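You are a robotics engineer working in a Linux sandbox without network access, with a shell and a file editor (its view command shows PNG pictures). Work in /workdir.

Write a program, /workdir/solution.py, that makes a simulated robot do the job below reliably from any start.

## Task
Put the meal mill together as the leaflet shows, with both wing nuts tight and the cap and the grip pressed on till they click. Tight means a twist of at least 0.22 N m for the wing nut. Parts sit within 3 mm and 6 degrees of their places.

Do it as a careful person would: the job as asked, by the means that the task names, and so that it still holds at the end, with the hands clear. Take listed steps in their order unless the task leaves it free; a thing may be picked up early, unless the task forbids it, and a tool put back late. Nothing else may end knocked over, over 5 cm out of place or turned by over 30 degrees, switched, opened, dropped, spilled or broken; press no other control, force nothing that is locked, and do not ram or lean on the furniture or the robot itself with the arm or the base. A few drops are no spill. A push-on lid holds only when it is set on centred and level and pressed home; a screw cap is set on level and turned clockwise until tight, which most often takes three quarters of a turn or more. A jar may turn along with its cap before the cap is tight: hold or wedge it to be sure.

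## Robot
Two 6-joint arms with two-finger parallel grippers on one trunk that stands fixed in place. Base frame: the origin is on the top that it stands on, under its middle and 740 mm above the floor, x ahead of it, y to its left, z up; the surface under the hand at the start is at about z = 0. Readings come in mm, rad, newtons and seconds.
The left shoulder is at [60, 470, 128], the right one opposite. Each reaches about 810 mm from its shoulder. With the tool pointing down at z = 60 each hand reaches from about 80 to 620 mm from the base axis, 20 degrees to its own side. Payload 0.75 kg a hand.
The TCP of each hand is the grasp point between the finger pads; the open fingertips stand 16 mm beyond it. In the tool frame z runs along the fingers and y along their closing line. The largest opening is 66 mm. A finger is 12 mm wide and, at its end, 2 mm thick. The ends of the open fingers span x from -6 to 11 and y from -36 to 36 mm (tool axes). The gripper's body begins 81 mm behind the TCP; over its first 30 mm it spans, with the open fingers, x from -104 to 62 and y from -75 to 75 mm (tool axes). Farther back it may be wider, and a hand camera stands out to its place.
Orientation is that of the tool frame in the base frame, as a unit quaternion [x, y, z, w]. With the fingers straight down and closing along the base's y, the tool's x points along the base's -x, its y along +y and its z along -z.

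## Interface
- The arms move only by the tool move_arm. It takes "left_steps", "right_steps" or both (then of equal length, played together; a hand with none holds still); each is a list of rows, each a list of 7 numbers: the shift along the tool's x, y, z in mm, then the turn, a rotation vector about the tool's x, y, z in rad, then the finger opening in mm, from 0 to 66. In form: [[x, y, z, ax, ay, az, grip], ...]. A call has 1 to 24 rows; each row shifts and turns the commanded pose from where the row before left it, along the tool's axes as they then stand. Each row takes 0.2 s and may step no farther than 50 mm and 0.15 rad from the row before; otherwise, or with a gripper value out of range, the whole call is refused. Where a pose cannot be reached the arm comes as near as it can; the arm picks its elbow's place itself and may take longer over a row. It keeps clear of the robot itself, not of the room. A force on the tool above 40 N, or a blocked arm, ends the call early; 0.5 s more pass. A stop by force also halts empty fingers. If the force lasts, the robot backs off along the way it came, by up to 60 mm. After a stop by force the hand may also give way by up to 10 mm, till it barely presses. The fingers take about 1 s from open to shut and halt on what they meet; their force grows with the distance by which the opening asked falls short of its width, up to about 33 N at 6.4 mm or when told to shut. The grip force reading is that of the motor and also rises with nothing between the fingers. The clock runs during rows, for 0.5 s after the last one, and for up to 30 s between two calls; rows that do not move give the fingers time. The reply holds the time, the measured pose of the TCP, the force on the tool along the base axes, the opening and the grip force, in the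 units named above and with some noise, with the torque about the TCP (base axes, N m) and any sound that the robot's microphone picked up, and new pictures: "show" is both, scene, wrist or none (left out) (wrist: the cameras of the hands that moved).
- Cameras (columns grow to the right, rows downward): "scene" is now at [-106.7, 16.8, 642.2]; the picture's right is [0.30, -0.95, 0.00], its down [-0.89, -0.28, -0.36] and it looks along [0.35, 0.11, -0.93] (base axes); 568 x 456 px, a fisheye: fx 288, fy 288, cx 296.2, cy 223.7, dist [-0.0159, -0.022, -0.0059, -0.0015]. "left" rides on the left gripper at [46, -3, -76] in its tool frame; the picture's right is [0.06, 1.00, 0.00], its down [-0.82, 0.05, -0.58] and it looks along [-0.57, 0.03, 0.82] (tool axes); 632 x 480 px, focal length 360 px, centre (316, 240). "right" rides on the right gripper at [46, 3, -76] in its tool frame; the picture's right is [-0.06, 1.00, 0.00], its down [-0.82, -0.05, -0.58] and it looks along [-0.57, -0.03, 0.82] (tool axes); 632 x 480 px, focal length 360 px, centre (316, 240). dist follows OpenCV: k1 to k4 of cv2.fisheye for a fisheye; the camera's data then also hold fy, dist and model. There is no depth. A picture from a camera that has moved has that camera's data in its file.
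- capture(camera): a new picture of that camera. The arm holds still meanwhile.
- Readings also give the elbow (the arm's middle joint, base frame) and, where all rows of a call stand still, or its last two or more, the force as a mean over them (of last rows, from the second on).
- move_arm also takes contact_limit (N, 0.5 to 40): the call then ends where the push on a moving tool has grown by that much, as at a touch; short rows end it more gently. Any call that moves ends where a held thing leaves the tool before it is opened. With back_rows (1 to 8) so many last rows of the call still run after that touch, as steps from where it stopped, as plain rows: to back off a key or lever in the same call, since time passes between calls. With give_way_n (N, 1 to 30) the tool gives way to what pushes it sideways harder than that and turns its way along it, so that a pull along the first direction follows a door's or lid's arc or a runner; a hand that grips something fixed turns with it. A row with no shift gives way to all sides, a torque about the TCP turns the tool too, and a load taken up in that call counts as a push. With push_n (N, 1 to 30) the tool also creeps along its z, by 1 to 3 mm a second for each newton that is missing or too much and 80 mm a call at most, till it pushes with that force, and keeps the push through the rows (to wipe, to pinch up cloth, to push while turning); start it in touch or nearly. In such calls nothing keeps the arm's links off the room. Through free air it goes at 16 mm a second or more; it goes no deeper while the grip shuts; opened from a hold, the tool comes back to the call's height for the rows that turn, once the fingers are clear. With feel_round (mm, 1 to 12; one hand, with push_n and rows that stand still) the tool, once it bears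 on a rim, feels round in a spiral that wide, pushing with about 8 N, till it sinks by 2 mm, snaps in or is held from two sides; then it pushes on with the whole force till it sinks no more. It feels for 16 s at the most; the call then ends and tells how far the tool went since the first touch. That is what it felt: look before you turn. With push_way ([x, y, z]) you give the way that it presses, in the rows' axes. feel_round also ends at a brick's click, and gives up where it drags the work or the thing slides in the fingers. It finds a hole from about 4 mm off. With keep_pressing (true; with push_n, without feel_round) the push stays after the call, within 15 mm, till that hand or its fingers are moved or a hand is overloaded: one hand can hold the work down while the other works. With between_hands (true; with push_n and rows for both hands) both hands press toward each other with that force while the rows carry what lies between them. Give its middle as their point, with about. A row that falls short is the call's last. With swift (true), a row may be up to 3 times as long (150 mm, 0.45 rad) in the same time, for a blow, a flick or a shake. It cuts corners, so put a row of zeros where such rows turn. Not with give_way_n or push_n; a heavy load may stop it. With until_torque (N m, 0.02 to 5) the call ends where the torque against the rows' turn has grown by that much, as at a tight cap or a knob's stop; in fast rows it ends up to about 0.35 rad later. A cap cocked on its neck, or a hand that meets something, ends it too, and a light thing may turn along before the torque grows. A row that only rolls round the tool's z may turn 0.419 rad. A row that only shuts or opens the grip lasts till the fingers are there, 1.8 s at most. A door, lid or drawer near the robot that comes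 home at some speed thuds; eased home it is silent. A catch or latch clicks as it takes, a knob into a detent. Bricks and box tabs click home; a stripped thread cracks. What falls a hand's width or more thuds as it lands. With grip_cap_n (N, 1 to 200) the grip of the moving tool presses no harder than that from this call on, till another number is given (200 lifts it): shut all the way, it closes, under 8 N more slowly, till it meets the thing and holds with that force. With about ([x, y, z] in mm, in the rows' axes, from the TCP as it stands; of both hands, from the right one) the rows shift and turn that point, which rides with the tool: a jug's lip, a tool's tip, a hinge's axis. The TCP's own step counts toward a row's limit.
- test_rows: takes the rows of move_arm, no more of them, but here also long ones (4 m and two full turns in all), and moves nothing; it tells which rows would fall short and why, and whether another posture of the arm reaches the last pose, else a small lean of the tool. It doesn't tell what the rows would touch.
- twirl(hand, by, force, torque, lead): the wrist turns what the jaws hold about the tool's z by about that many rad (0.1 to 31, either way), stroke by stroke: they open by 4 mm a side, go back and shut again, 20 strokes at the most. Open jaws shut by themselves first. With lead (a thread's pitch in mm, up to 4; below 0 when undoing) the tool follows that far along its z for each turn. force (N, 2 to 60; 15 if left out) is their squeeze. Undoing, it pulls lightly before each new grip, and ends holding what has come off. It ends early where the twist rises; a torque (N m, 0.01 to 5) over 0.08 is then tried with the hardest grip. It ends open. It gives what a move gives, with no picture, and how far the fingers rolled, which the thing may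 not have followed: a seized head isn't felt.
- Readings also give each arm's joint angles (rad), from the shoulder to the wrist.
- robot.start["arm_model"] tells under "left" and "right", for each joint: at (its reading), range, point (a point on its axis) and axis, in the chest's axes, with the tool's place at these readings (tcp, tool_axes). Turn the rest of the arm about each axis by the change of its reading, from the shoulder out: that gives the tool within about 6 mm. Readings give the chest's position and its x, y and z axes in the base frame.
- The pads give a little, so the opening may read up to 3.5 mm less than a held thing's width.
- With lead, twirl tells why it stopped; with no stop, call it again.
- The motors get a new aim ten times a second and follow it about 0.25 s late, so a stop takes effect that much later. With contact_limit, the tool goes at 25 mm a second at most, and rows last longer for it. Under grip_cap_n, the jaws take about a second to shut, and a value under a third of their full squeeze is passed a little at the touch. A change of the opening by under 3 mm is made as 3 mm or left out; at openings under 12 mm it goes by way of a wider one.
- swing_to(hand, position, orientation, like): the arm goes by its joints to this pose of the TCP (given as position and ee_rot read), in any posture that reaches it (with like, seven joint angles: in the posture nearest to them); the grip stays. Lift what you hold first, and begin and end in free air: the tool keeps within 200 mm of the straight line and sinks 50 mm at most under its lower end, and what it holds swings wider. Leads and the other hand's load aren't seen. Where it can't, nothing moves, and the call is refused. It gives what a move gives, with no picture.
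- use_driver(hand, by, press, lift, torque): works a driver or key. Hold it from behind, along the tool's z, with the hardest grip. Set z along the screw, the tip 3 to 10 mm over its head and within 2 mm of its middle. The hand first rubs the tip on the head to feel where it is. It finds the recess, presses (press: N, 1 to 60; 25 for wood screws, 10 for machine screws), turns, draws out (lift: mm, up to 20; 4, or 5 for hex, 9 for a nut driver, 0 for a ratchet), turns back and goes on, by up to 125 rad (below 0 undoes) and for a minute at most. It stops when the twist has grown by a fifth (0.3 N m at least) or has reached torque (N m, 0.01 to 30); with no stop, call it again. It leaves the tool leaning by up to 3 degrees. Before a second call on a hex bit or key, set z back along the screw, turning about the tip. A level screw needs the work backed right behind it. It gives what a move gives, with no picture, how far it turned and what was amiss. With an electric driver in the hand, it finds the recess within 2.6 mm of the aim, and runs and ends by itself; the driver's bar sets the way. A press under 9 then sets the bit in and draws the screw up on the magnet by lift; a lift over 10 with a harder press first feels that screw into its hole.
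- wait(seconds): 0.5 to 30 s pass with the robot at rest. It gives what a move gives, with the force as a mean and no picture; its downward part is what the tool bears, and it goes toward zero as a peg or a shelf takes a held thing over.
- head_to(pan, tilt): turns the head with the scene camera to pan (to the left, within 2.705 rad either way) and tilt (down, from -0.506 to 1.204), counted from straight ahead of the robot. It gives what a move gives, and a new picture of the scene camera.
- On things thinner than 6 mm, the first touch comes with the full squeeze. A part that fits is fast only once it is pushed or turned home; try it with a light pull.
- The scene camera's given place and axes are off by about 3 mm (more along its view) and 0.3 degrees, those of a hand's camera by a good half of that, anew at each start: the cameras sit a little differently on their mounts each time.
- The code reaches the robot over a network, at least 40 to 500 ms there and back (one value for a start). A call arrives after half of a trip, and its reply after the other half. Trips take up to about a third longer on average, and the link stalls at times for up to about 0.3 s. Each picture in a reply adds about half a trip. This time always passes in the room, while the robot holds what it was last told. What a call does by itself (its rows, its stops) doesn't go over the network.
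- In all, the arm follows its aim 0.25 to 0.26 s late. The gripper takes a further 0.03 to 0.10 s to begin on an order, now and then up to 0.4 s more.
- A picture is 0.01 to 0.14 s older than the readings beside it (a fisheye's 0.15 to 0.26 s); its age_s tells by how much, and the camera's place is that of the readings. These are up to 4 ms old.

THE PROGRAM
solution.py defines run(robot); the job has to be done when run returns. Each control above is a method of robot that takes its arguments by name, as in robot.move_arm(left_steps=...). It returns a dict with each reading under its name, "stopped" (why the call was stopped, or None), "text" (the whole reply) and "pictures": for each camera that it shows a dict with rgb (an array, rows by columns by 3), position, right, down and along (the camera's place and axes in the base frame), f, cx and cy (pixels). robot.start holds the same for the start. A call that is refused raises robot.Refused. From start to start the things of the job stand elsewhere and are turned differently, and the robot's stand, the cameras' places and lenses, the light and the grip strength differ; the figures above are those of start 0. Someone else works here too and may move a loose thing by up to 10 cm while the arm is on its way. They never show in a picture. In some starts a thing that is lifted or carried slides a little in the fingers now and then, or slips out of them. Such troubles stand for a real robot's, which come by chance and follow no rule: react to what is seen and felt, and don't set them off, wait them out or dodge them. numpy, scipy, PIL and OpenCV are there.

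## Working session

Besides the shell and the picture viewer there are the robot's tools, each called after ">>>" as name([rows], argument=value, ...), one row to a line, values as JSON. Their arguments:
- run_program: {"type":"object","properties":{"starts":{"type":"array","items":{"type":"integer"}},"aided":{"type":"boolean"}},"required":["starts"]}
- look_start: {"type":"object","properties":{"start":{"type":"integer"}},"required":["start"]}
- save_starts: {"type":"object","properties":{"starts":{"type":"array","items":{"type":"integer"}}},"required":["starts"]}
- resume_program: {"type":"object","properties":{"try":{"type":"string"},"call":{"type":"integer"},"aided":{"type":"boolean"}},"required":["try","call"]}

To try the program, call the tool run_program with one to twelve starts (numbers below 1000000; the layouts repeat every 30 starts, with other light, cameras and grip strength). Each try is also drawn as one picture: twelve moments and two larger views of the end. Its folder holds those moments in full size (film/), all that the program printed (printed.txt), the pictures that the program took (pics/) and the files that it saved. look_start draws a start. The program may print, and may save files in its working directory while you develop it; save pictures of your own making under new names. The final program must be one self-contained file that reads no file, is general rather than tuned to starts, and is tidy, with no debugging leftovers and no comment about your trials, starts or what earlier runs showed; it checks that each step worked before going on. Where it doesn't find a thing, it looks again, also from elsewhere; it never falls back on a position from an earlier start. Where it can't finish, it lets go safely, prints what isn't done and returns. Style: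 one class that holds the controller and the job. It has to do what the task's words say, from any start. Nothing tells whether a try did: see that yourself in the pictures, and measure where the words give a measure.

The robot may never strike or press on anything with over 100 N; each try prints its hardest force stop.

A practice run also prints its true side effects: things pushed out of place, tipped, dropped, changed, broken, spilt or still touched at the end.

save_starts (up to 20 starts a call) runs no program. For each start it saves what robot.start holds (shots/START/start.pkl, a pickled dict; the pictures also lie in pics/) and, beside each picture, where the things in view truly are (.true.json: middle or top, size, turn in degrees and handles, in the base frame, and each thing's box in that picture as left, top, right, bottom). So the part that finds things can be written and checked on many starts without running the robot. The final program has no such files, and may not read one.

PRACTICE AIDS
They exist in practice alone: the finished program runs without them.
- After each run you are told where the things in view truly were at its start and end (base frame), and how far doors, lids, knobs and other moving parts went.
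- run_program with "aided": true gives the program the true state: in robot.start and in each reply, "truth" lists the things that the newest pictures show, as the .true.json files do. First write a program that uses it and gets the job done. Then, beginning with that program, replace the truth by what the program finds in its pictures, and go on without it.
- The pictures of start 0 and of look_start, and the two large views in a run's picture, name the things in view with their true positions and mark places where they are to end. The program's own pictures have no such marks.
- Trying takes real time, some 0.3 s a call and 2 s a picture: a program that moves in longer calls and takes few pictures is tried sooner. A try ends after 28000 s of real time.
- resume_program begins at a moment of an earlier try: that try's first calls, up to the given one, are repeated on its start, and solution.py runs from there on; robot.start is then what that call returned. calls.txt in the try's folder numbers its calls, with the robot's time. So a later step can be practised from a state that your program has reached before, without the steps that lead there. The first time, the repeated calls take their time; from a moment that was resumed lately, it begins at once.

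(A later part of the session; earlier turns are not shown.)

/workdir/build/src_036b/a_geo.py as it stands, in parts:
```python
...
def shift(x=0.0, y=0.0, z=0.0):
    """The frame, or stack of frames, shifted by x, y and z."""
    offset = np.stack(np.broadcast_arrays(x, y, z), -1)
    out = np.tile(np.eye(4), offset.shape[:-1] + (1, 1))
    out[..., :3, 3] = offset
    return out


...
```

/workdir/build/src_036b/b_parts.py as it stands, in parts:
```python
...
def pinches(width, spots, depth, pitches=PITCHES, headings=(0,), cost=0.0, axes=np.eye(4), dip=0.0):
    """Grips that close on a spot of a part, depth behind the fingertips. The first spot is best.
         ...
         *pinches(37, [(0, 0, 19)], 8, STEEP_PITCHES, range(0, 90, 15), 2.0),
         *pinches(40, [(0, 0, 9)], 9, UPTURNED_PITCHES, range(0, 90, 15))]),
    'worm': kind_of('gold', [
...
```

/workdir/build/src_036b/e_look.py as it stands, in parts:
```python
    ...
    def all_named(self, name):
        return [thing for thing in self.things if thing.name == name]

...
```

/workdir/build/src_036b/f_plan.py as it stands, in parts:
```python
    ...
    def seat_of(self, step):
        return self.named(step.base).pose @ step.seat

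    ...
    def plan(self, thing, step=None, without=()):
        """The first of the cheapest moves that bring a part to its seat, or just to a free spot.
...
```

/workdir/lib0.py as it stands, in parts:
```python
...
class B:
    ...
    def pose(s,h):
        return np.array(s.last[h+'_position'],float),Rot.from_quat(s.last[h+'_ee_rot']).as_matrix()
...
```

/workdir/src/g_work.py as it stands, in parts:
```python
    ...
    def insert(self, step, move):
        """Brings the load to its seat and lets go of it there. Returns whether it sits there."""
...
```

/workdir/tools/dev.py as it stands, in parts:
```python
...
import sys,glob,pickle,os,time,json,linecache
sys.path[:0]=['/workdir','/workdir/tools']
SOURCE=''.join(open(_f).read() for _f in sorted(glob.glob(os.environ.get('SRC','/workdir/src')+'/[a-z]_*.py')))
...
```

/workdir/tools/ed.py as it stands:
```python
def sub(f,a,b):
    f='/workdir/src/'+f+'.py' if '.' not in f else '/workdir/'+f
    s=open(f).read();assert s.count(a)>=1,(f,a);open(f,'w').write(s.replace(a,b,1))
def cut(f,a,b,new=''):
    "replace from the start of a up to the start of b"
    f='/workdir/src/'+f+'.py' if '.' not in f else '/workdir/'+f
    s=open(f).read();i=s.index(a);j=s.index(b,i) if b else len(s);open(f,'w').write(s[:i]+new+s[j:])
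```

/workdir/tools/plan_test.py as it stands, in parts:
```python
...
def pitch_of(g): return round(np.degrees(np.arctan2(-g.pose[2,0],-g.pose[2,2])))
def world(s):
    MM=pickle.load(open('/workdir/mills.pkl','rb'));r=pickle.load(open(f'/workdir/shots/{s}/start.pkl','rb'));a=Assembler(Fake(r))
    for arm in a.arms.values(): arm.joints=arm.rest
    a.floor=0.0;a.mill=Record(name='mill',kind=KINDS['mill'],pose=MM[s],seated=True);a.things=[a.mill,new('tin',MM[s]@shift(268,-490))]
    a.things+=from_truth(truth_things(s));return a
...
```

```bash
cd /workdir/tools; export OMP_NUM_THREADS=1 OPENBLAS_NUM_THREADS=1; python - <<'E'
import sys;sys.path.insert(0,'/workdir/tools')
from ed import *
sub('b_parts',"""         *pinches(40, [(0, 0, 9)], 9, UPTURNED_PITCHES, range(0, 90, 15))]),""","""         *pinches(35, [(0, 0, 23)], 8, (-48, 58), range(0, 90, 15), 3.0),
         *pinches(40, [(0, 0, 9)], 9, UPTURNED_PITCHES, range(0, 90, 15))]),""")
E
cat > /tmp/m2.py <<'E'
import sys;sys.path.insert(0,'/workdir/tools')
from plan_test import *
s=int(sys.argv[1])
for i,st in enumerate(STAGES):
  if i in (0,7,11): continue
  for ri in range(1,len(KINDS[st.name].rests)):
   out=[]
   for xy,yaw in (((200,-200),0.7),((250,200),2.5),((400,-250),4.0)):
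    a=world(s);t=a.all_named(st.name)[0]
    for sj in STAGES[:i]:
        l=[x for x in a.all_named(sj.name) if not x.seated and x is not t]
        if l: x=l[0];x.pose=a.seat_of(sj)@(rz(-pi/2) if sj.name=='shaft' else np.eye(4));x.seated=True
    a.things=[x for x in a.things if x is t or x.seated or norm(x.pose[:2,3]-xy)>110]
    t.pose=shift(*xy)@rz(yaw)@t.kind.rests[ri];txt='';t0=time.time()
    for k in range(6):
        m=a.plan(t,st)
        if m is None: txt+='NONE';break
        txt+='%s%d'%(m.hand[0],pitch_of(m.grip))+('d%d'%m.drop if m.drop>2 else '')+('' if m.final else '>')
        if m.final: break
        t.pose=m.goal
    out.append(txt+'(%.0fs)'%(time.time()-t0))
   print(s,st.name,ri,*out,flush=True)
E
timeout 550 python /tmp/m2.py 0 > /tmp/o1 2>&1 & timeout 550 python /tmp/m2.py 13 >/tmp/o2 2>&1; wait; cat /tmp/o1 /tmp/o2
```

```text
0 cone burr 1 r-130>r58>r50d13(8s) l-60>l58>l50d13(8s) r-48>r54d6(5s)
0 cone burr 2 l-130>l-48>l54d10(7s) l-130>l-48>l54d10(7s) r-140>l-48>l54d10(7s)
0 worm 1 r-84>r46>r40(2s) l-40>r40(1s) r-40>r40(1s)
0 spacer 1 r84(0s) l84(1s) r72(0s)
0 bush 1 r-72(0s) l-72(0s) r-72(0s)
0 bush 2 r140>r-72(2s) r140>r-72(2s) r140>r-72(2s)
0 wing nut 1 r84(0s) l-84(0s) r-84(0s)
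0 wing nut 2 r84(0s) l-84(0s) r-72(0s)
0 wing nut 3 r84(0s) l50(0s) r50(0s)
0 setting ring 1 r84(0s) l-40(0s) r-33(0s)
0 grip 1 r84(0s) l-72(0s) r-33(0s)
0 cap 1 r84(0s) l-84(0s) r-84(0s)
0 cap 2 l-130>l84(2s) r-130>r84(2s) r-130>r84(1s)
13 cone burr 1 r72>r-48>l54d10(8s) l-48>l50d13(5s) r-48>l54d10(5s)
13 cone burr 2 l-130>l-48>l50d13(9s) l-130>l-48>l50d13(9s) r-140>r58>r54d10(7s)
13 worm 1 r54>l40(1s) l-40>l40(1s) r-40>l40(1s)
13 spacer 1 r72(0s) l84(0s) r72(0s)
13 bush 1 r-72(0s) l-72(1s) r-72(0s)
13 bush 2 r140>r-72(2s) r140>l-72(2s) r140>r-72(2s)
13 wing nut 1 r84(0s) l-40(0s) r-84(0s)
13 wing nut 2 r50(0s) l-72(0s) r-84(0s)
13 wing nut 3 r62(0s) l50(0s) r50(0s)
13 setting ring 1 r50(0s) l-40(0s) r-40(0s)
13 grip 1 r54(0s) l-40(0s) r-33(0s)
13 cap 1 r84(0s) l84(0s) r-84(0s)
13 cap 2 r-130>r84(1s) l-130>l84(2s) r-130>r84(1s)
```

```bash
cd /workdir; cat src/d_job.py
```

```text
# --------------------------------------------------------------------------- the job

DOWN = np.array([0.0, 0.0, -1.0])
ROOM_HIGH = np.array([395.0, 740.0, 2000.0])
WORK_AREA = np.array(list(product(range(-320, 321, 40), range(-500, 501, 40), [10])), float)
SHELVES = {'mill': (74, 84, 8.0), 'block': (35, 55, 26.0), 'board': (50, 50, 12.0), 'rest': (28, 51, 12.0)}
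KEEP_OUT_RADIUS, KEEP_OUT_TOP = 120.0, 93.0
SLACK = 1.0
BRIDGE_TOP = 194.7
THREAD_PITCH = 1.25
SNUG_TURN = 5.75 * 2 * pi
FORK_PLAY = 0.73
ROLL_RANGE = 2.8
DROOP = shift(12) @ ry(radians(6.5)) @ shift(-12)


def stage(name, base, seat, gates, entry=None, way=DOWN, drop=2.0, order=None, nose=(0, 0, 0), click=0.0, slew=0.0,
          beyond=0.0, rest=np.eye(4)):
    """One part's place in the frame of its base, and the way in.

    Gates are the distances before the seat at which its nose has to find a close fit, and
    entry is where it is still clear of everything. Where it sticks, it is turned to and fro
    by slew. It may be let go drop mm before the seat, or is led against a stop by aiming
    beyond it, or has to be pressed for its last click mm. Once let go, it moves by rest.
    """
    return Record(name=name, base=base, seat=seat, gates=gates, entry=entry or gates[0] + 24, way=np.array(way),
                  drop=drop, order=order or KINDS[name].order, nose=nose, click=click, slew=slew, beyond=beyond,
                  rest=rest)


STAGES = [
    stage('pan', 'mill', shift(-18.5, 0, 8.5) @ rz(-pi / 2), (89,), 104, (1.0, 0, 0), 0, nose=(0, 45, 34), beyond=6),
    stage('shaft', 'mill', shift(z=52), (22,), 57, nose=(0, 0, 38)),
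    stage('cone burr', 'shaft', shift(z=28), (168, 138, 68), drop=20, slew=0.2),
    stage('worm', 'shaft', shift(z=62), (134, 104, 34), drop=12, slew=0.2),
    stage('ring burr', 'mill', shift(z=80) @ rz(pi / 2), (15,), 195, drop=6, slew=0.06),
    stage('hopper', 'mill', shift(z=99), (50, 10), 176, nose=(0, 0, 66), slew=0.02),
    stage('spacer', 'mill', shift(0, POST, 164.7), (43.5,)),
    stage('spacer', 'mill', shift(0, -POST, 164.7), (43.5,)),
    stage('bridge', 'mill', shift(z=184.7), (63.5, 23.5), slew=0.02),
    stage('bush', 'shaft', shift(z=132.7), (63.5, 33.5, 10)),
    stage('wing nut', 'mill', shift(0, POST, 202.5), (5.5,), 30, drop=0.5, order=ROUND, beyond=2.5),
    stage('wing nut', 'mill', shift(0, -POST, 202.5), (5.5,), 30, drop=0.5, order=ROUND, beyond=2.5),
    stage('setting ring', 'shaft', shift(z=154.7), (41.5, 11.5)),
    stage('crank', 'shaft', shift(z=168.7), (27.5, 14.5), order=4, slew=0.14, rest=DROOP),
    stage('grip', 'crank', shift(CRANK_ARM, 0, 14), (31,), drop=0, click=5),
    stage('cap', 'shaft', shift(z=184), (12,), drop=0, click=4),
]
CRANK_STAGE = STAGES[-3]


def is_tight(twists):
    """Whether the twists read in small steps, in N m, show a tight nut. Some 0.1 N m of each is the wrist's friction."""
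    return max(twists, default=0) > 0.5 or sum(twist > 0.38 for twist in twists) > 16


class Assembler:
    """Controls both arms and does the job."""

    def __init__(self, robot):
        self.robot = robot
        self.random = np.random.default_rng(0)
        self.things = []
        self.sightings = []
        self.misses = []
        self.failures = []
        self.doubts = Counter()
        self.clicked = False
        self.jolted = False
        self.table_colour = {}
        self.mill = None
        self.floor = 215.0
        self.arms = {}
        for hand in SIDE:
            read = reading_pose(robot.start, hand)
            lens = inv(read) @ camera_pose(robot.start['pictures'][hand])
            self.arms[hand] = Record(
                given_lens=lens, lens=lens, base=np.eye(4), offsets=np.zeros(6), mount=np.eye(4), trim=np.eye(4),
                aim=read, trust=0, joints=backward(hand, read), goal=None, stance=None, later=[],
                way=np.zeros(6), lag=np.zeros(6), borne=np.zeros(6), view=None, move=None,
                order=FULL_OPENING, opening=robot.start[hand + '_opening'], load=None, held=None, width=0.0,
                rest=backward(hand, shift(250, -450 * SIDE[hand], 330) @ pointing(0.3 * SIDE[hand], 0)))

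    # ------------------------------------------------------------------------ moving

    def pose_at(self, hand, joints=None):
        """The true pose of the tool at these joint readings, or at the present ones."""
        arm = self.arms[hand]
        joints = arm.joints if joints is None else joints
        return arm.base @ forward(hand, joints + arm.offsets) @ arm.mount @ arm.trim

    def joints_for(self, hand, pose):
        arm = self.arms[hand]
        return backward(hand, inv(arm.base) @ pose @ inv(arm.mount @ arm.trim)) - arm.offsets

    def listen(self, reply):
        heard = reply.get('heard') or ''
        self.clicked |= 'click' in heard or 'snap' in heard
        self.jolted |= 'thud' in heard
        return reply

    def note(self, reply):
        """Takes in the readings of a reply."""
        self.reply = self.listen(reply)
        for hand, arm in self.arms.items():
            joints = backward(hand, reading_pose(reply, hand))
            arm.joints = np.where(np.isnan(joints), arm.joints, joints)
            arm.opening = reply[hand + '_opening']
            if arm.load is not None:
                arm.load.pose = self.pose_at(hand) @ arm.held

    def send(self, hand, aims, **options):
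        """Commands a row for each aim. Returns whether all of them were carried out."""
        arm, poses = self.arms[hand], [self.arms[hand].aim]
        for aim in aims:
            step = step_of(inv(poses[-1]) @ aim)
            poses += list(between(poses[-1], aim, int(max(norm(step[:3]) / 49, norm(step[3:]) / 0.148)) + 1))
        for first in range(0, len(poses) - 1, 24):
            batch = np.array(poses[first:first + 25])
            rows = [[*step, float(arm.order)] for step in step_of(inv(batch[:-1]) @ batch[1:]).tolist()]
            reply = self.robot.move_arm(**{hand + '_steps': rows}, **options)
            self.note(reply)
            short = reply['stopped'] or 'as far as the arm can' in reply['text']
            arm.aim, arm.trust = batch[-1], 0 if short else arm.trust - len(rows)
            if reply['stopped']:
                # From a stop till its next swing, the robot makes up for the arm's sag by itself.
                arm.aim, arm.borne = reading_pose(reply, hand), arm.borne + arm.lag
                arm.lag, arm.way = np.zeros((2, 6))
            if arm.load is not None and ('left the tool' in reply['text'] or arm.opening < arm.width / 2 - 2):
                name, arm.load = arm.load.name, None
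                raise InterruptedError(f'the {name} has slipped out of the {hand} hand')
            if short:
                return False
        return True

    def regain(self, hand):
        """Makes the arm's commanded pose a known one, by a swing to where it stands.

        It is trusted for some hundred rows, in which their small errors add up.
        """
        arm = self.arms[hand]
        lag = np.clip(arm.lag + arm.borne, -0.015, 0.015)
        joints = np.clip(arm.joints + lag, JOINT_LOW - JOINT_SPARE, JOINT_HIGH + JOINT_SPARE)
        aim = forward(hand, joints)
        with suppress(self.robot.Refused):
            self.note(self.robot.swing_to(hand=hand, position=aim[:3, 3].tolist(), like=np.insert(joints, 2, 0).tolist(),
                                          orientation=Rotation.from_matrix(aim[:3, :3]).as_quat().tolist()))
            arm.aim, arm.trust, arm.lag = aim, 500, lag
            arm.borne, arm.way = np.zeros((2, 6))

    def follow(self, hand, path, touching=False, onward=False, **options):
        """Leads the joints along a path, allowing for their sag and for their friction.

        An onward path begins where the last one was to end, so a push is kept up.
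        """
        arm, aims = self.arms[hand], []
        last, run = arm.goal if onward else arm.joints, np.zeros(6)
        for joints in path:
            change, last = joints - last, joints
            arm.way = np.clip(arm.way + change / 0.002, -1, 1)
            run = np.where(run * change < 0, 0, run) + change
            aims.append(joints + arm.lag + JOINT_FRICTION * arm.way)
        aims = np.clip(aims, JOINT_LOW - JOINT_SPARE - 0.02, JOINT_HIGH + JOINT_SPARE)
        done = self.send(hand, forward(hand, aims), **options)
        arm.goal = last if done else arm.joints
        if done and not touching:
            arm.lag = np.clip(arm.lag + 0.8 * (abs(run) > 0.005) * (last - arm.joints), -0.05, 0.05)
        return done

    def straight(self, hand, pose, pace=10.0, **options):
        """Moves the tool along a straight line, by about pace mm a row."""
        start = self.pose_at(hand, self.arms[hand].goal if options.get('onward') else None)
        step = step_of(inv(start) @ pose)
        count = int(max(norm(step[:3]), 200 * norm(step[3:])) / pace) + 1
        path = self.joints_for(hand, between(start, pose, count))
        path = path[np.cumsum(joint_room(path) < -JOINT_SPARE) == 0]
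        return len(path) > 0 and self.follow(hand, path, **options) and len(path) == count

    def error_from(self, hand, pose, way=DOWN):
        """How far the tool is from a pose; an error along way counts half."""
        error = step_of(inv(pose) @ self.pose_at(hand))
        offset = pose[:3, :3] @ error[:3]
        return max(norm(np.cross(offset, way)), abs(offset @ way) / 2, norm(error[3:]) * 45)

    def settle(self, hand, pose, way=DOWN, back=7.0, tolerance=0.6, tries=5):
        """Brings the tool exactly to a pose, with all joints arriving as if it went on along way."""
        goal = self.joints_for(hand, pose)
        before = self.joints_for(hand, shift(*(-back * way)) @ pose)
        if min(joint_room(goal), joint_room(before)) < -JOINT_SPARE:
            return np.inf
        before -= 0.007 * np.where(goal > before, 1, -1)
        arm, error = self.arms[hand], np.inf
        for _ in range(tries):
            lead, lag, last = int(norm((before - arm.joints) * JOINT_LEVER) / 15) + 2, arm.lag, error
            self.follow(hand, [*np.linspace(arm.joints, before, lead)[1:], before, *np.linspace(before, goal, 6)[1:]])
            error = self.error_from(hand, pose, way)
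            if error > max(2.5, 0.8 * last):
                arm.lag = lag
                break
            if error < tolerance:
                break
        return error

    def open_to(self, hand, opening, **options):
        arm = self.arms[hand]
        arm.order = float(np.clip(opening, 0, FULL_OPENING))
        self.send(hand, [arm.aim] * 2, **options)

    def fixtures(self, without=()):
        """Points on all that stands still."""
        clouds = [placed(t.pose, t.kind.cloud) for t in self.things if not any(t is w for w in without)]
        return np.concatenate([*clouds, FEET_CLOUD]).astype(np.float32)

    def arm_rods(self, hand, joints):
        elbow, wrist, _ = (frame[:3, 3] for frame in links(hand, joints + self.arms[hand].offsets))
        return rod(elbow, wrist, 36), rod(SHOULDER[hand], elbow, 45)

    def arm_cloud(self, hand, joints):
        rods = [loft.reshape(-1, 3) for loft in self.arm_rods(hand, joints)]
        return np.concatenate([placed(self.pose_at(hand, joints), HAND_CLOUD), *rods]).astype(np.float32)

    def arm_mesh(self, hand):
        arm, tool = self.arms[hand], self.pose_at(hand)
        return solid(*(placed(tool, loft) for loft in (*fingers(arm.opening, 1.5), *HAND_BODY)),
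                     *(loft[[0, -1]] for loft in self.arm_rods(hand, arm.joints)))

    def obstacles(self, hand):
        """Points on all that this hand could hit."""
        other = OTHER[hand]
        return np.r_[self.fixtures([self.arms[hand].load]), self.arm_cloud(other, self.arms[other].joints)]

    def clearance(self, hand, joints, points, opening=None, floor=0.0, enough=40.0, laden=True):
        """The least gap between the arm, at these joints, and the points, the table or the walls."""
        arm = self.arms[hand]
        opening = arm.order if opening is None else opening
        elbow, wrist, tool = links(hand, joints + arm.offsets)
        elbow, wrist, tool = elbow[:3, 3], wrist[:3, 3], arm.base @ tool @ arm.mount
        corners = placed(tool, spread(HAND_CORNERS, opening))
        laden = laden and arm.load is not None
        if laden:
            load = box_corners(arm.load.kind.mesh.corners)
            corners = np.r_[corners, placed(tool @ arm.held, load)]
        reach = np.r_[corners, [wrist, elbow]] - self.mill.pose[:3, 3]
        gaps = [enough, corners[:, 2].min() - max(floor, self.floor), (ROOM_HIGH - reach).min()]
        if norm((corners - SHOULDER[hand])[:, :2], axis=1).min() < KEEP_OUT_RADIUS + enough + 25:
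            # The robot keeps the hand, as it reads it, out of a cylinder round the arm's foot.
            skin = placed(forward(hand, joints), spread(HAND_SKIN, opening))
            gaps.append(np.maximum(norm((skin - SHOULDER[hand])[:, :2], axis=1) - KEEP_OUT_RADIUS,
                                   skin[:, 2] - KEEP_OUT_TOP).min())
        near = within(points, corners.min(0) - enough, corners.max(0) + enough)
        if laden:
            inside = placed(inv(tool @ arm.held), near)
            gaps.append(np.maximum(load.min(0) - inside, inside - load.max(0)).max(1).min(initial=enough))
        near = ((near - tool[:3, 3]) @ tool[:3, :3]).astype(np.float32)
        gaps.append(gap(within(near, (-107 - enough, -999, -999), (68 + enough, 999, enough - 64)), BODY_PLANES) - 2)
        near[:, 1] = abs(near[:, 1]) - opening / 2
        gaps.append(gap(within(near, np.array([-27, 0, -75]) - enough, np.array([27, 24, 16]) + enough), FINGER_PLANES))
        for start, end, radius in ((wrist, elbow, 40), (elbow, 0.6 * elbow + 0.4 * SHOULDER[hand], 44)):
            near = within(points, np.minimum(start, end) - radius - enough, np.maximum(start, end) + radius + enough)
            near = near - start
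            share = np.clip(near @ (end - start) / norm(end - start) ** 2, 0, 1)
            gaps.append(norm(near - share[:, None] * (end - start), axis=1).min(initial=99) - radius)
        return min(gaps)

    def route(self, hand, goal, margin):
        """Joint positions by which the arm gets to goal without touching anything, if there are any."""
        arm, points = self.arms[hand], self.obstacles(hand)
        ends = np.array([arm.joints, goal])
        end_gaps = np.array([self.clearance(hand, q, points, enough=margin + 3) for q in ends])
        end_spots = forward(hand, ends)[:, :3, 3]

        def free(joints):
            away = norm(end_spots - forward(hand, joints)[:3, 3], axis=1)
            need = min(margin, (end_gaps - 3 + 0.12 * away).min())
            return self.clearance(hand, joints, points, enough=margin) >= need

        nodes = [arm.rest]
        for end in ends:
            pose = self.pose_at(hand, end)
            nodes += [self.joints_for(hand, shift(z=rise) @ pose @ shift(z=-back))
                      for rise, back in ((25, 0), (60, 0), (130, 0), (0, 40), (40, 70))]
            nodes += [end - (0, lift, bend, 0, 0, 0)
                      for lift, bend in ((0.15, 0), (0.35, 0), (0.7, 0), (0.6, -0.4), (0.2, 0.5))]
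        for extra in (0, 25, 60, 120):
            mixes = self.random.uniform(size=(extra, 6))
            nodes += list(ends[0] * mixes + ends[1] * (1 - mixes) - (0, 0.4, 0, 0, 0, 0)
                          + self.random.normal(size=(extra, 6)) * 0.35)
            nodes = [q for q in nodes if joint_room(q) > 0 and free(q)]
            graph = np.array([*ends, *nodes])
            lengths = norm((graph[:, None] - graph) * JOINT_LEVER, axis=2) + 30
            tested = set()
            while True:
                total, before = dijkstra(lengths, indices=1, return_predecessors=True)
                if np.isinf(total[0]):
                    break
                chain = [0]
                while chain[-1] != 1:
                    chain.append(before[chain[-1]])
                for a, b in zip(chain, chain[1:]):
                    if (a, b) not in tested:
                        tested.add((a, b))
                        steps = np.linspace(graph[a], graph[b], int(lengths[a, b] / 20) + 2)[1:-1]
                        if not all(free(q) for q in self.random.permutation(steps)):
                            lengths[a, b] = lengths[b, a] = 0
                            break
                else:
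                    return list(graph[chain])
        return []

    def travel(self, hand, goal, margin=25.0):
        """Takes the arm through free air to the joint position goal."""
        if joint_room(goal) < -JOINT_SPARE:
            return False
        if self.arms[hand].trust <= 0:
            self.regain(hand)
        route = self.route(hand, goal, margin) or self.route(hand, goal, margin / 2.5)
        path = []
        for first, last in zip(route, route[1:]):
            count = int(norm((last - first) * JOINT_LEVER) / 32) + 3
            path += [first + (last - first) * (1 - np.cos(pi * (i + 1) / count)) / 2 for i in range(count)]
        self.arms[hand].trim = np.eye(4)
        return bool(path) and self.follow(hand, path)

    def park(self, hand):
        arm = self.arms[hand]
        if abs(arm.joints - arm.rest).max() > 0.1:
            self.travel(hand, arm.rest)
```

```bash
cd /workdir; cat src/e_look.py; python tools/build.py
```

```text
    # ----------------------------------------------------------------------- looking

    def look(self, camera):
        """Takes a picture and gives it its true pose, its edges and its colours."""
        picture = self.listen(self.robot.capture(camera=camera))['pictures'][camera]
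        image = cv2.GaussianBlur(100 * picture['rgb'].astype(np.uint16), (0, 0), 0.7)
        view = Record(camera=camera, image=image, focal=picture['f'], dist=picture.get('dist'),
                      centre=np.array([picture['cx'], picture['cy']]) - 0.5, pose=camera_pose(picture), screens=[])
        if camera in SIDE:
            arm = self.arms[camera]
            view.joints, view.pose = arm.joints, self.pose_at(camera) @ arm.lens
            view.screens.append(facing(solid(*fingers(arm.opening, 0.9)), inv(arm.lens)))
        view.screens += [facing(self.arm_mesh(hand), inv(view.pose)) for hand in SIDE if hand != camera]
        self.digest(view)
        return view

    def digest(self, view):
        view.clear = np.ones(view.image.shape[:2], np.uint8)
        for screen in view.screens:
            view.clear *= 1 - silhouette(view, screen)
        view.edges = edge_map(view.image) * view.clear[..., None]
        spots = self.shown(view, view.pose, WORK_AREA + (self.mill.pose[:3, 3] if self.mill else (300, 0, 0)))[1]
        if len(spots) > 15 or view.camera not in self.table_colour:
            self.table_colour[view.camera] = np.median(view.image[spots[:, 1], spots[:, 0]], axis=0)
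        view.colours = colour_maps(view.image, view.clear, self.table_colour[view.camera])

    @staticmethod
    def shown(view, pose, points, border=4):
        """Which points this view's camera would show from a pose, and their pixels."""
        seen = placed(inv(pose), points)
        pixels = np.round(project(view, seen).clip(-9, 9999)).astype(int)
        shown = (seen[:, 2] > 1) & in_picture(view, pixels, border)
        shown[shown] = view.clear[pixels[shown, 1], pixels[shown, 0]] > 0
        return shown, pixels[shown]

    def viewpoints(self, hand, target, distances, elevations, rolls=(0,), turn=15):
        """The joint positions at which the hand's camera looks at a point."""
        distance, elevation, heading, roll = np.array(
            list(product(distances, elevations, range(0, 360, turn), rolls)), float).T
        tools = pointing(radians(heading), radians(55 - elevation)) @ rz(radians(roll))
        cameras = tools @ self.arms[hand].lens
        tools[:, :3, 3] = target - cameras[:, :3, 3] - cameras[:, :3, 2] * distance[:, None]
        joints = self.joints_for(hand, tools)
        return joints[joint_room(joints) > 0.05]

    def face(self, hand, target, radius, distances, elevations, cost_of, keep_off=(), floor=50.0):
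        """Takes the hand's camera to a clear view of a point. cost_of judges the lines of sight."""
        arm = self.arms[hand]
        choices = self.viewpoints(hand, target, distances, elevations)
        eyes = (self.pose_at(hand, choices) @ arm.lens)[:, :3, 3]
        costs = cost_of(target - eyes) + norm((choices - arm.joints) * JOINT_LEVER, axis=1) / 1800
        points = np.concatenate([self.obstacles(hand), *keep_off])
        around = points[norm(points - target, axis=1) > radius] - target
        tries = 3
        for i in np.argsort(costs):
            ray = unit(eyes[i] - target)
            ahead = around[(around @ ray > 0) & (around @ ray < norm(eyes[i] - target))]
            if (tries and norm(np.cross(ahead, ray), axis=1).min(initial=99) > 9
                    and self.clearance(hand, choices[i], points, FULL_OPENING, floor, 22) >= 22):
                arm.order, tries = FULL_OPENING, tries - 1
                if self.travel(hand, choices[i]):
                    return True
        return False

    # ------------------------------------------------------------------- calibrating

    def find_mill(self):
        """Finds the mill's body, the largest red thing, with the head's camera."""
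        kind = KINDS['mill']
        for pan, tilt in ((0.0, 1.1), (0.3, 0.95), (-0.3, 0.95)):
            self.note(self.robot.head_to(pan=pan, tilt=tilt))
            view = self.look('scene')
            spots = ground(view, np.dstack(np.indices(view.clear.shape)[::-1]), 40)
            red = (view.colours['red'] > 127) & (abs(spots - (375, 0, 40)) < (275, 450, 1)).all(2)
            count, _, sizes, centres = cv2.connectedComponentsWithStats(
                cv2.morphologyEx(red.astype(np.uint8), cv2.MORPH_OPEN, np.ones((5, 5))))
            if count > 1:
                x, y, _ = ground(view, centres[1 + sizes[1:, cv2.CC_STAT_AREA].argmax()], 45)
                mill = Record(name='mill', kind=kind, seated=True)
                starts = [shift(x, y) @ rz(radians(yaw)) for yaw in range(-40, 41, 10)]
                locate([view], mill, starts, 30, (10, 10, 0, 0, 0, 0.2))
                if mill.score > 0.4:
                    self.mill = mill
                    self.things.append(mill)
                    return True
        return False

    def find_clutter(self):
        """Finds the tall things at the back of the table, which the arms have to keep off."""
        view = self.look('scene')
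        spots = list(product(range(400, 800, 90), range(-630, 631, 90)))
        for name, yaws in (('leaflet', range(-45, 46, 15)), ('tin', [0])):
            thing = Record(name=name, kind=KINDS[name], seated=False)
            starts = [shift(x, y) @ rz(radians(yaw)) for x, y in spots for yaw in yaws]
            locate([view], thing, starts, 60, (20, 20, 0, 0, 0, 0.2), keep=5)
            if thing.score > 0.25:
                self.things.append(thing)

    def fit_lens(self, hand, views):
        """Finds where the camera truly sits on the hand, from the open fingers in its pictures."""
        arm, steps = self.arms[hand], []
        for view in views:
            seen = Record(**{**vars(view), 'pose': arm.given_lens, 'screens': [], 'edges': edge_map(view.image)})
            tips = Record(kind=Record(mesh=solid(*fingers(FULL_OPENING, 0, FINGER)), colour=None), pose=np.eye(4))
            offset, _ = best_shift(seen, tips.kind, tips.pose, 20)
            free = loose(seen, (2, 2, 2, 0.003, 0.003, 0.003), seen.pose)
            free.step[:2] = -offset * 100 / seen.focal
            seen.pose = seen.pose @ nudge(free.step)
            refine([seen], [tips], [free], (10, 6, 4, 3, 2, 2))
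            steps.append(free.step)
        arm.lens = arm.given_lens @ nudge(np.median(steps, axis=0))

    def sight_mill(self, view, reach):
        """Finds the mill in a hand's picture and keeps that for the calibration."""
        mill = self.mill
        offset, _ = best_shift(view, mill.kind, mill.pose, reach)
        view.pose = view.pose @ nudge([0, 0, 0, offset[1] / view.focal, -offset[0] / view.focal, 0])
        refine([view], [mill], [loose(view, (30, 30, 30, 0.2, 0.2, 0.2), mill.pose @ shift(z=70))],
               (14, 10, 7, 5, 3, 2, 2))
        if mill.fit > 0.4 and mill.count > 300:
            self.sightings.append((view.camera, view.joints, inv(view.pose) @ mill.pose))

    def fit_arms(self):
        """Finds the joint offsets, the hands' mounts and the mill's pose that suit all sightings."""
        first, middle = self.mill.pose, shift(z=70)

        def apply(x):
            self.mill.pose = shift(x[0], x[1]) @ first @ rz(x[2] / 300)
            for (hand, arm), (offsets, mount, base) in zip(self.arms.items(), x[3:].reshape(2, 3, 6)):
                shoulder = shift(*SHOULDER[hand])
                arm.offsets, arm.mount = offsets / 150, nudge(mount / (3, 3, 3, 1000, 1000, 1000))
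                arm.base = shoulder @ nudge(base / (5, 5, 5, 1500, 1500, 1500)) @ inv(shoulder)

        def residuals(x):
            apply(x)
            errors = np.array([inv(self.mill.pose @ middle) @ self.pose_at(hand, joints) @ self.arms[hand].lens
                               @ seen @ middle for hand, joints, seen in self.sightings])
            return np.r_[(step_of(errors) * (1, 1, 1, 120, 120, 120)).ravel(), 0.06 * x]

        result = least_squares(residuals, np.zeros(39), loss='soft_l1')
        apply(result.x)
        return result.fun[:-39].reshape(-1, 6)

    def tour(self, hand, goals):
        """Takes a picture from each of some joint positions high over the table."""
        arm, goals, views = self.arms[hand], list(goals), []
        while goals:
            goal = goals.pop(int(norm((goals - arm.joints) * JOINT_LEVER, axis=1).argmin()))
            if self.travel(hand, goal, 35):
                views.append(self.look(hand))
        self.park(hand)
        return views

    def calibrate(self):
        """Shows the mill to each hand's camera from widely different postures. Returns the views."""
        views = []
        for hand in SIDE:
            points, choices = self.obstacles(hand), []
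            for distance in range(280, 700, 50):
                if len(choices) < 120 or distance < 450:
                    choices += [q for q in self.viewpoints(hand, placed(self.mill.pose, (0, 0, 70)), [distance],
                                                           range(15, 90, 8), (-30, 0, 30))
                                if self.clearance(hand, q, points, floor=225) >= 36]
            choices, chosen = np.array(choices), [self.arms[hand].joints]
            for _ in range(9):
                chosen.append(choices[norm(choices[:, None] - chosen, axis=2).min(1).argmax()])
            own = self.tour(hand, chosen[1:])
            for view in own:
                self.sight_mill(view, 60)
            self.fit_lens(hand, own)
            self.arms[hand].view = Record(**{key: vars(own[0])[key] for key in ('image', 'clear', 'focal', 'centre', 'dist')})
            views += own
        for again in (True, False):
            self.misfit = self.fit_arms()
            self.sightings = []
            for view in views:
                view.pose = self.pose_at(view.camera, view.joints) @ self.arms[view.camera].lens
                if again:
                    self.sight_mill(view, 12)
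        return views

    # ----------------------------------------------------------------- finding things

    def covered(self, view, pose, spots):
        """Which spots this view's camera would show well from a pose."""
        rays = pose[:3, 3] - spots
        return self.shown(view, pose, spots, 30)[0] & (norm(rays, axis=1) < 560) & (unit(rays)[:, 2] > 0.7)

    def survey(self, views):
        """Adds views from above till they show each spot of the work area twice."""
        spots = placed(self.mill.pose, WORK_AREA)
        for hand in SIDE:
            own = spots[:, 1] * SIDE[hand] < 20
            points = self.obstacles(hand)
            choices = np.concatenate([self.viewpoints(hand, spot, (400,), (65, 85), turn=45)
                                      for spot in spots[own][::5]])
            cover = np.array([self.covered(self.arms[hand].view, pose, spots) & own
                              for pose in self.pose_at(hand, choices) @ self.arms[hand].lens])
            need, goals = 2.0 - sum((self.covered(view, view.pose, spots) for view in views), 0 * spots[:, 0]), []
            while len(goals) < 9:
                gains = cover @ need.clip(0, 2) ** 2 * self.random.uniform(0.9, 1.0, len(cover))
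                best = gains.argmax()
                if gains[best] < 12:
                    break
                if self.clearance(hand, choices[best], points, floor=215) >= 36:
                    goals.append(choices[best])
                    need -= cover[best]
                cover[norm(choices - choices[best], axis=1) < 0.25] = False
            views += self.tour(hand, goals)
        self.floor = 0.0
        return views

    def levels_at(self, name, point):
        """The heights at which a thing of this name could rest near a point."""
        levels = {0.0, 12.0} if name == 'bridge' else {0.0}
        for thing in self.things:
            if thing.name in SHELVES and name not in SHELVES:
                *size, level = SHELVES[thing.name]
                if (abs(placed(inv(thing.pose), point)[:2]) < np.add(size, 8)).all():
                    levels.add(level)
        return levels

    def fitted(self, views, name, middle, reach, slack=0.0):
        """A thing of this name for each way in which it can rest near a point, fitted to the views."""
        kind, trials, lean = KINDS[name], [], 0.002
        groups = [resting_poses(kind, *middle[:2], level, int(np.clip(300 / kind.radius, 4, 18)), [rest])
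                  for level in self.levels_at(name, middle) for rest in kind.rests]
        if name == 'shaft' and middle[2] > 60:
            upright = Record(kind=kind, pose=shift(*middle[:2], 6))
            groups, lean = [[pose @ rz(yaw) for pose in leaning_poses(upright, (9,)) for yaw in (0, 0.5, 1.0)]], 0.02
        for starts in groups:
            trials.append(Record(name=name, kind=kind, seated=False, sure=False))
            trials[-1].views = locate(views, trials[-1], starts, reach, (5, 5, 0.3, lean, lean, 0.2),
                                      keep=2 + 3 * (lean > 0.01), slack=slack)
        return trials

    def weigh(self, views, name, middle):
        """A thing of this name near a point, placed and scored by the views that show it best."""
        radius = KINDS[name].radius
        ring = (middle + circle(min(radius * 0.6, 40), 0, 8))[None]
        merits = [sample(view, view.open, ring).mean() ** 2 * scale_at(view, middle)
                  * unit(view.pose[:3, 3] - middle)[2] for view in views]
        views = [views[i] for i in np.argsort(merits)[:-5:-1] if merits[i] > 0.3 * max(merits)]
        leads = []
        for thing in self.fitted(views[:1], name, middle, 6 + radius / (2 if name == 'pan' else 4)) if views else ():
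            doubt = 0.12 * sum(n == name and norm(spot - middle_of(thing)) < 15 for n, spot in self.misses)
            doubt += 0.15 * (name == 'shaft' and middle[2] < 60)
            doubt -= 0.1 * any(radius < 25 and norm(middle_of(t) - middle) < 100 for t in self.all_named('board'))
            del thing.views
            leads.append(Record(name=name, thing=thing, views=views, doubt=doubt,
                                score=match(views, thing.kind, thing.pose, 3) - doubt))
        return max(leads, key=lambda lead: lead.score, default=Record(name=name, score=0.0))

    def find(self, views, names, faintest=0.2):
        """Finds things of these names in the views and adds them to the known ones."""
        low, high = placed(self.mill.pose, WORK_AREA).min(0) - 60, placed(self.mill.pose, WORK_AREA).max(0) + 60
        cells = np.dstack(np.meshgrid(*(np.arange(low[i], high[i], CELL) for i in (0, 1)), indexing='ij'))
        for view in views:
            view.open = view.clear * ~cover(view, Record(kind=Record(mesh=FEET), pose=np.eye(4)))
            for thing in self.things:
                if thing.name not in SHELVES or thing is self.mill:
                    view.open *= ~cover(view, thing, 10)
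                    explain(view, thing)
        names = list(names)
        for shelves, least in ((True, 0.2), (False, 0.4), (False, faintest)):
            leads = self.leads(views, [name for name in names if (name in SHELVES) == shelves], cells)
            while True:
                lead = max((t for t in leads if t.name in names and t.score > least),
                           key=lambda t: t.score, default=None)
                if lead is None:
                    break
                thing, before = lead.thing, lead.score
                lead.score = thing.score = match(lead.views, thing.kind, thing.pose, 3) - lead.doubt
                if lead.score > before - 0.01:
                    self.adopt(thing, views)
                    names.remove(thing.name)
                    lead.score = 0.0

    def leads(self, views, names, cells):
        """Things of these names, weighed at the spots where their colours show."""
        votes, leads = {}, []
        for name in dict.fromkeys(names):
            kind = KINDS[name]
            heights = (40,) if name == 'hopper' else (12, 30) if kind.radius < 25 else (12,)
            colour = 'steel' if name == 'pan' else kind.colour
            for z in heights:
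                if (colour, z) not in votes:
                    votes[colour, z] = colour_vote(views, colour, np.insert(cells, 2, z, axis=2))
            spots = likely_spots(kind, [votes[colour, z] for z in heights], cells, 7)
            if name == 'shaft':
                spots[:0] = [placed(t.pose, (0, y, 104)) for t in self.all_named('block') for y in (-30, 30)]
            for number, spot in enumerate(spots):
                leads.append(self.weigh(views, name, spot))
                if kind.radius > 60 and number and max(t.score for t in leads if t.name == name) > 0.42:
                    break
        return leads

    def adopt(self, thing, views):
        """Adds a thing to the known ones, so that nothing else is seen in its place."""
        self.things.append(thing)
        for view in views:
            if thing.name not in SHELVES:
                explain(view, thing)
            else:
                view.colours['brown'] *= ~cover(view, thing)
        if thing.name == 'bridge' and thing.pose[2, 3] > 6 and not self.all_named('rest'):
            self.things.append(Record(name='rest', kind=KINDS['rest'], seated=False, pose=shift(z=-12) @ thing.pose))

    def all_named(self, name):
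        return [thing for thing in self.things if thing.name == name]

    def is_seated(self, name):
        return any(thing.seated for thing in self.all_named(name))

    def missing(self):
        """The names of the parts that have not been found."""
        names = [step.name for step in STAGES]
        for thing in self.things:
            if thing.name in names:
                names.remove(thing.name)
        return names

    def forget(self, thing):
        """Drops a part that is no longer where it was, and notes that place."""
        self.things = [other for other in self.things if other is not thing]
        self.misses.append((thing.name, middle_of(thing)))

    def views_of(self, middle, radius, distance, elevation, count=1, earlier=()):
        """Pictures of a point on the table, from as many sides."""
        views = list(earlier)

        def cost_of(rays):
            steep = abs(np.degrees(np.arcsin(unit(rays)[:, 2])) + elevation) / 40
            alike = sum((unit(rays) @ view.pose[:3, 2] - 0.7).clip(0, 1) * 8 for view in views)
            return steep + alike + norm(rays, axis=1) / 150 + self.random.uniform(0, 0.1, len(rays))

        for _ in range(count):
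            for hand in sorted(SIDE, key=lambda hand: norm(SHOULDER[hand] - middle)):
                self.park(OTHER[hand])
                if self.face(hand, middle, radius, distance + np.array([0, 40, 90]), (42, 54, 64, 75, 85), cost_of):
                    views.append(self.look(hand))
                    break
        return views

    def search(self, name, everywhere):
        """Looks for a lost part around where it was last, or on the whole table."""
        spots = [spot for missed, spot in self.misses if missed == name]
        if everywhere or not spots:
            for hand in SIDE:
                self.park(hand)
                self.open_to(hand, FULL_OPENING)
            views = self.survey([])
        else:
            views = self.views_of(spots[-1] * (1, 1, 0), 90, 340, 78, 3)
        self.find(views, self.missing(), 0.13)

    def recognise(self, views, names, middle, reach):
        """The thing, of any of these names, that close views show near a point. The first name is likeliest."""
        best = max((trial for name, way in product(names, (1, -1))
                    for trial in self.fitted(views[::way], name, middle, reach, SLACK)),
                   key=lambda trial: trial.score + 0.02 * (trial.name == names[0]))
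        if best.kind.order in (2, 4) and abs(best.pose[2, 2]) > 0.9:
            best_turn(best.views, best)
            locate(views, best, [best.pose], 1, (2, 2, 0.5, 0.002, 0.002, 0.05), slack=SLACK)
        if 0.2 < best.score < 0.55 and best.name != 'shaft':
            leaning = Record(**vars(best))
            locate(views, leaning, leaning_poses(best), 5, (5, 5, 3, 0.1, 0.1, 0.2), keep=5, slack=SLACK)
            best = leaning if leaning.score > best.score + 0.1 else best
        del best.views
        return best

    def inspect(self, thing):
        """Looks closely at a loose part, and finds out what it is and how it rests.

        Returns whether it is the part that it was taken for.
        """
        name, kind, middle, views = thing.name, thing.kind, middle_of(thing), []
        for elevation in (62, 62) if name == 'shaft' else (75, 45):
            views = self.views_of(middle, kind.radius + 12, 130 + kind.radius * 1.3, elevation, earlier=views)
        if not views:
            if not thing.sure:
                self.forget(thing)
            return False
        doubted = self.missing() + [t.name for t in self.things if t.kind.grips and not t.sure]
        rivals = {other for other in doubted if other != name and KINDS[other].colour == kind.colour
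                  and 0.6 < KINDS[other].radius / kind.radius < 1.6 and kind.radius < 45 and not thing.sure}
        for reach in np.array([12, 36]) + kind.radius / 4:
            best = self.recognise(views, [name, *sorted(rivals)], middle, reach)
            if best.score > 0.35:
                break
        known = [t for t in self.loose_parts(thing) if norm(middle_of(t) - middle_of(best)) < 8]
        if best.score < 0.35 or any(t.sure or t.name == best.name for t in known):
            self.forget(thing)
            return False
        if best.name != name and best.name not in self.missing():
            double = min((t for t in self.all_named(best.name) if not t.sure), key=lambda t: t.score)
            double.name, double.kind = name, kind
        vars(thing).update(vars(best), sure=True)
        return best.name == name
unused globals ['run']
no such attribute set() never used {'misfit', '__init__', 'run'}
BAD CALL line 400 lathe
BAD CALL line 428 lathe
BAD CALL line 432 lathe
BAD CALL line 456 lathe
BAD CALL line 402 lathe
BAD CALL line 404 lathe
unused in aim_at {'miss'}
lines 2541 long [408, 562, 958, 1051, 1404, 1653, 2373, 2535]
```

```bash
cd /workdir; grep -n misfit tools/*.py | cut -c1-220; for n in 408 562 958 1051 1404 1653 2373 2535; do sed -n "$((n-1)),$((n+1))p" build/solution.py; echo ---; done; cat tools/harness.py; cat tools/build.py; head -40 src/a_geo.py
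```

```text
tools/devjob.py:80:        if not hasattr(self,'views_n'): self.views_n=[v.n for v in V];self.view_poses=[v.pose for v in V];self.say('misfit',len(self.misfit),np.sqrt((self.misfit**2).mean(0)),'views',len(V))
        capped(tray_ring(0, 0), tray_ring(0, 33.6), tray_ring(0.4, 33.6), tray_ring(0.4, 1.2))], 1,
        grips=[*pinches(11, [(0, -50, 22), (0, -46, 22)], 10, (0, -8, 8, -15, 15, -20, 20, -25, 25, -35, 35, 45), (90, 270)),
               *pinches(58, [(0, 10, 24), (0, -12, 24), (0, 35, 24)], 8, PITCHES, (90, 270), 0.5),
---
    return Record(points=placed(inv(seen), points), pixels=pixels, edge=edge, share=share,
                  outward=unit(mesh.normals[edge].sum(1)), normals=along[:, ::-1] * (-1, 1), shown=len(keep) / max(1, bare.sum()))

---
def is_tight(twists):
    """Whether the twists read in small steps, in N m, show a tight nut. Some 0.1 N m of each is the wrist's friction."""
    return max(twists, default=0) > 0.5 or sum(twist > 0.38 for twist in twists) > 16
---
        with suppress(self.robot.Refused):
            self.note(self.robot.swing_to(hand=hand, position=aim[:3, 3].tolist(), like=np.insert(joints, 2, 0).tolist(),
                                          orientation=Rotation.from_matrix(aim[:3, :3]).as_quat().tolist()))
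---
            self.fit_lens(hand, own)
            self.arms[hand].view = Record(**{key: vars(own[0])[key] for key in ('image', 'clear', 'focal', 'centre', 'dist')})
            views += own
---
        spots = spots[(spots[:, 0] > 80) & (spots[:, 0] < 560) & (abs(WORK_AREA[:, 1]) < 440)]
        points = np.concatenate([self.fixtures([thing]), *placed(self.mill.pose, [circle(r, 0, 60) for r in (60, 115)])])
        if not self.is_seated('pan'):
---
                break
            moved = self.send(hand, [forward(hand, joints + arm.lag + give + JOINT_FRICTION * (give / 0.01).clip(-1, 1))])
            felt, depth = -np.dot(self.reply[hand + '_wrist_force'], way), (self.pose_at(hand) - start)[:3, 3] @ way
---
        except Exception as trouble:
            print(f'Stopped: {trouble}. Not done:', ', '.join(step.name for step in to_do) or 'setting the crank straight')
        if self.mill:
---
import sys,os
os.environ["OMP_NUM_THREADS"]=os.environ["OPENBLAS_NUM_THREADS"]="1"
sys.path[:0]=['/workdir','/workdir/tools']
from devjob import *
class Dev(Logged,Assembler): pass
def run(robot):
    cfg=json.load(open('/workdir/cfg.json'));first=0
    if cfg.get('raw'): return exec(open('/workdir/'+cfg['raw']).read(),{**globals(),'robot':robot})
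    if cfg.get('restore'): a=Dev.__new__(Dev);a.robot=robot
    else: a=Dev(robot)
    a.setup()
    try:
        if cfg.get('restore'):
            a.restore(glob.glob('/workdir/runs/%s*'%cfg['restore'])[0]+'/ck_%s.pkl'%cfg.get('ck',cfg['first']));first=cfg['first']
        else:
            a.tag='prepare';a.prepare();a.check_truth();a.checkpoint('found');a.tag='room';a.make_room()
        if cfg.get('pre'): exec(open('/workdir/'+cfg['pre']).read(),{**globals(),'a':a})
        for i,st in list(enumerate(STAGES))[first:cfg.get('last',99)]:
            if i in cfg.get('skip',()): continue
            a.checkpoint(i);a.tag=st.name;a.say('STAGE',i,st.name);a.robot.limit=a.robot.n+(600 if i in(10,11) else 400)
            try: a.fit_part(st)
            except Exception as e:
                import traceback;a.say('FAILED',i,st.name,e if type(e) is RuntimeError else 'CRASH '+traceback.format_exc()[-1200:])
                if not (cfg.get('go_on') and sum(t.seated for t in a.things)>i+1): break
        else:
            a.checkpoint(cfg.get('last',99))
            if 'last' not in cfg:
                a.robot.limit=a.robot.n+200;a.tag='square';a.say('STAGE square');a.square_crank();a.say('ALL DONE')
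        a.robot.limit=a.robot.n+200
        if cfg.get('post'): exec(open('/workdir/'+cfg['post']).read(),{**globals(),'a':a})
        a.clear_hands()
    except Exception:
        import traceback;a.say('CRASH',traceback.format_exc()[-1200:])
    finally:
        a.checkpoint('end')
"build.py [out]: one file from src/, without the logging lines; then static checks"
import glob,re,sys,ast,symtable,builtins
src=''.join(open(f).read() for f in sorted(glob.glob('/workdir/src/[a-z]_*.py')))
src=''.join(l for l in src.splitlines(True) if not re.match(r'\s*self\.(report|peek)\(',l) and not l.rstrip().endswith('# dev'))
out=sys.argv[1] if len(sys.argv)>1 else '/workdir/build/solution.py'
open(out,'w').write(src)
tree=ast.parse(src);top=symtable.symtable(src,'s','exec')
names={s.get_name() for s in top.get_symbols() if s.is_assigned() or s.is_imported() or s.is_namespace()}|set(dir(builtins))
used=set()
def walk(t):
    for s in t.get_symbols():
        if s.is_global() and s.is_referenced():
            used.add(s.get_name())
            if s.get_name() not in names: print('UNDEFINED',t.get_name(),s.get_name())
    for c in t.get_children(): walk(c)
walk(top)
print('unused globals',sorted(names-used-set(dir(builtins))))
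cls=[n for n in tree.body if isinstance(n,ast.ClassDef)][0]
meth={n.name:n for n in cls.body if isinstance(n,ast.FunctionDef)}
funcs={n.name:n for n in tree.body if isinstance(n,ast.FunctionDef)}
A=[n for n in ast.walk(cls) if isinstance(n,ast.Attribute) and isinstance(n.value,ast.Name) and n.value.id=='self']
stored={n.attr for n in A if isinstance(n.ctx,ast.Store)};loaded={n.attr for n in A if isinstance(n.ctx,ast.Load)}
print('no such attribute',loaded-stored-set(meth),'never used',(stored|set(meth))-loaded)
for c in ast.walk(tree):
    if isinstance(c,ast.Call):
        f=c.func;d=None
        if isinstance(f,ast.Attribute) and isinstance(f.value,ast.Name) and f.value.id=='self' and f.attr in meth: d=meth[f.attr];off=0 if d.decorator_list else 1
        elif isinstance(f,ast.Name) and f.id in funcs: d=funcs[f.id];off=0
        if d and not any(isinstance(a,ast.Starred) for a in c.args):
            P=[a.arg for a in d.args.args][off:];n=len(c.args);kw=[k.arg for k in c.keywords]
            need=[p for p in P[n:len(P)-len(d.args.defaults)] if p not in kw]
            if need or (n>len(P) and not d.args.vararg) or (not d.args.kwarg and any(k and k not in P[n:] for k in kw)): print('BAD CALL line',c.lineno,d.name)
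for f in [*meth.values(),*funcs.values()]:
    N=[n for n in ast.walk(f) if isinstance(n,ast.Name)]
    u=({n.id for n in N if isinstance(n.ctx,ast.Store)}|{a.arg for a in f.args.args})-{n.id for n in N if isinstance(n.ctx,ast.Load)}-{'_','self'}
    if u: print('unused in',f.name,u)
print('lines',src.count('\n'),'long',[i+1 for i,l in enumerate(src.split('\n')) if len(l)>120])
"""Puts the meal mill together with two arms, by sight and by touch.

Lengths are in mm and angles in rad. A pose is a 4x4 frame in the robot's base frame.
The parts are known as meshes, which are fitted to the edges in the pictures. The arms
are calibrated on the mill's body, so all planning is done in true poses.
"""
from collections import Counter
from contextlib import suppress
from itertools import islice, product
from types import SimpleNamespace as Record

import cv2
import numpy as np
from numpy import pi, radians
from numpy.linalg import inv, norm
from scipy.ndimage import percentile_filter
from scipy.optimize import least_squares
from scipy.sparse.csgraph import dijkstra
from scipy.spatial import ConvexHull, cKDTree
from scipy.spatial.transform import Rotation

# ---------------------------------------------------------------------------- frames


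def spin(axis, angle):
    """The frame, or stack of frames, turned about axis 0, 1 or 2."""
    angle = np.asarray(angle, float)
    out = np.tile(np.eye(4), angle.shape + (1, 1))
    a, b = (axis + 1) % 3, (axis + 2) % 3
    out[..., a, a] = out[..., b, b] = np.cos(angle)
    out[..., b, a], out[..., a, b] = np.sin(angle), -np.sin(angle)
    return out


def rx(angle):
    return spin(0, angle)


def ry(angle):
    return spin(1, angle)
```

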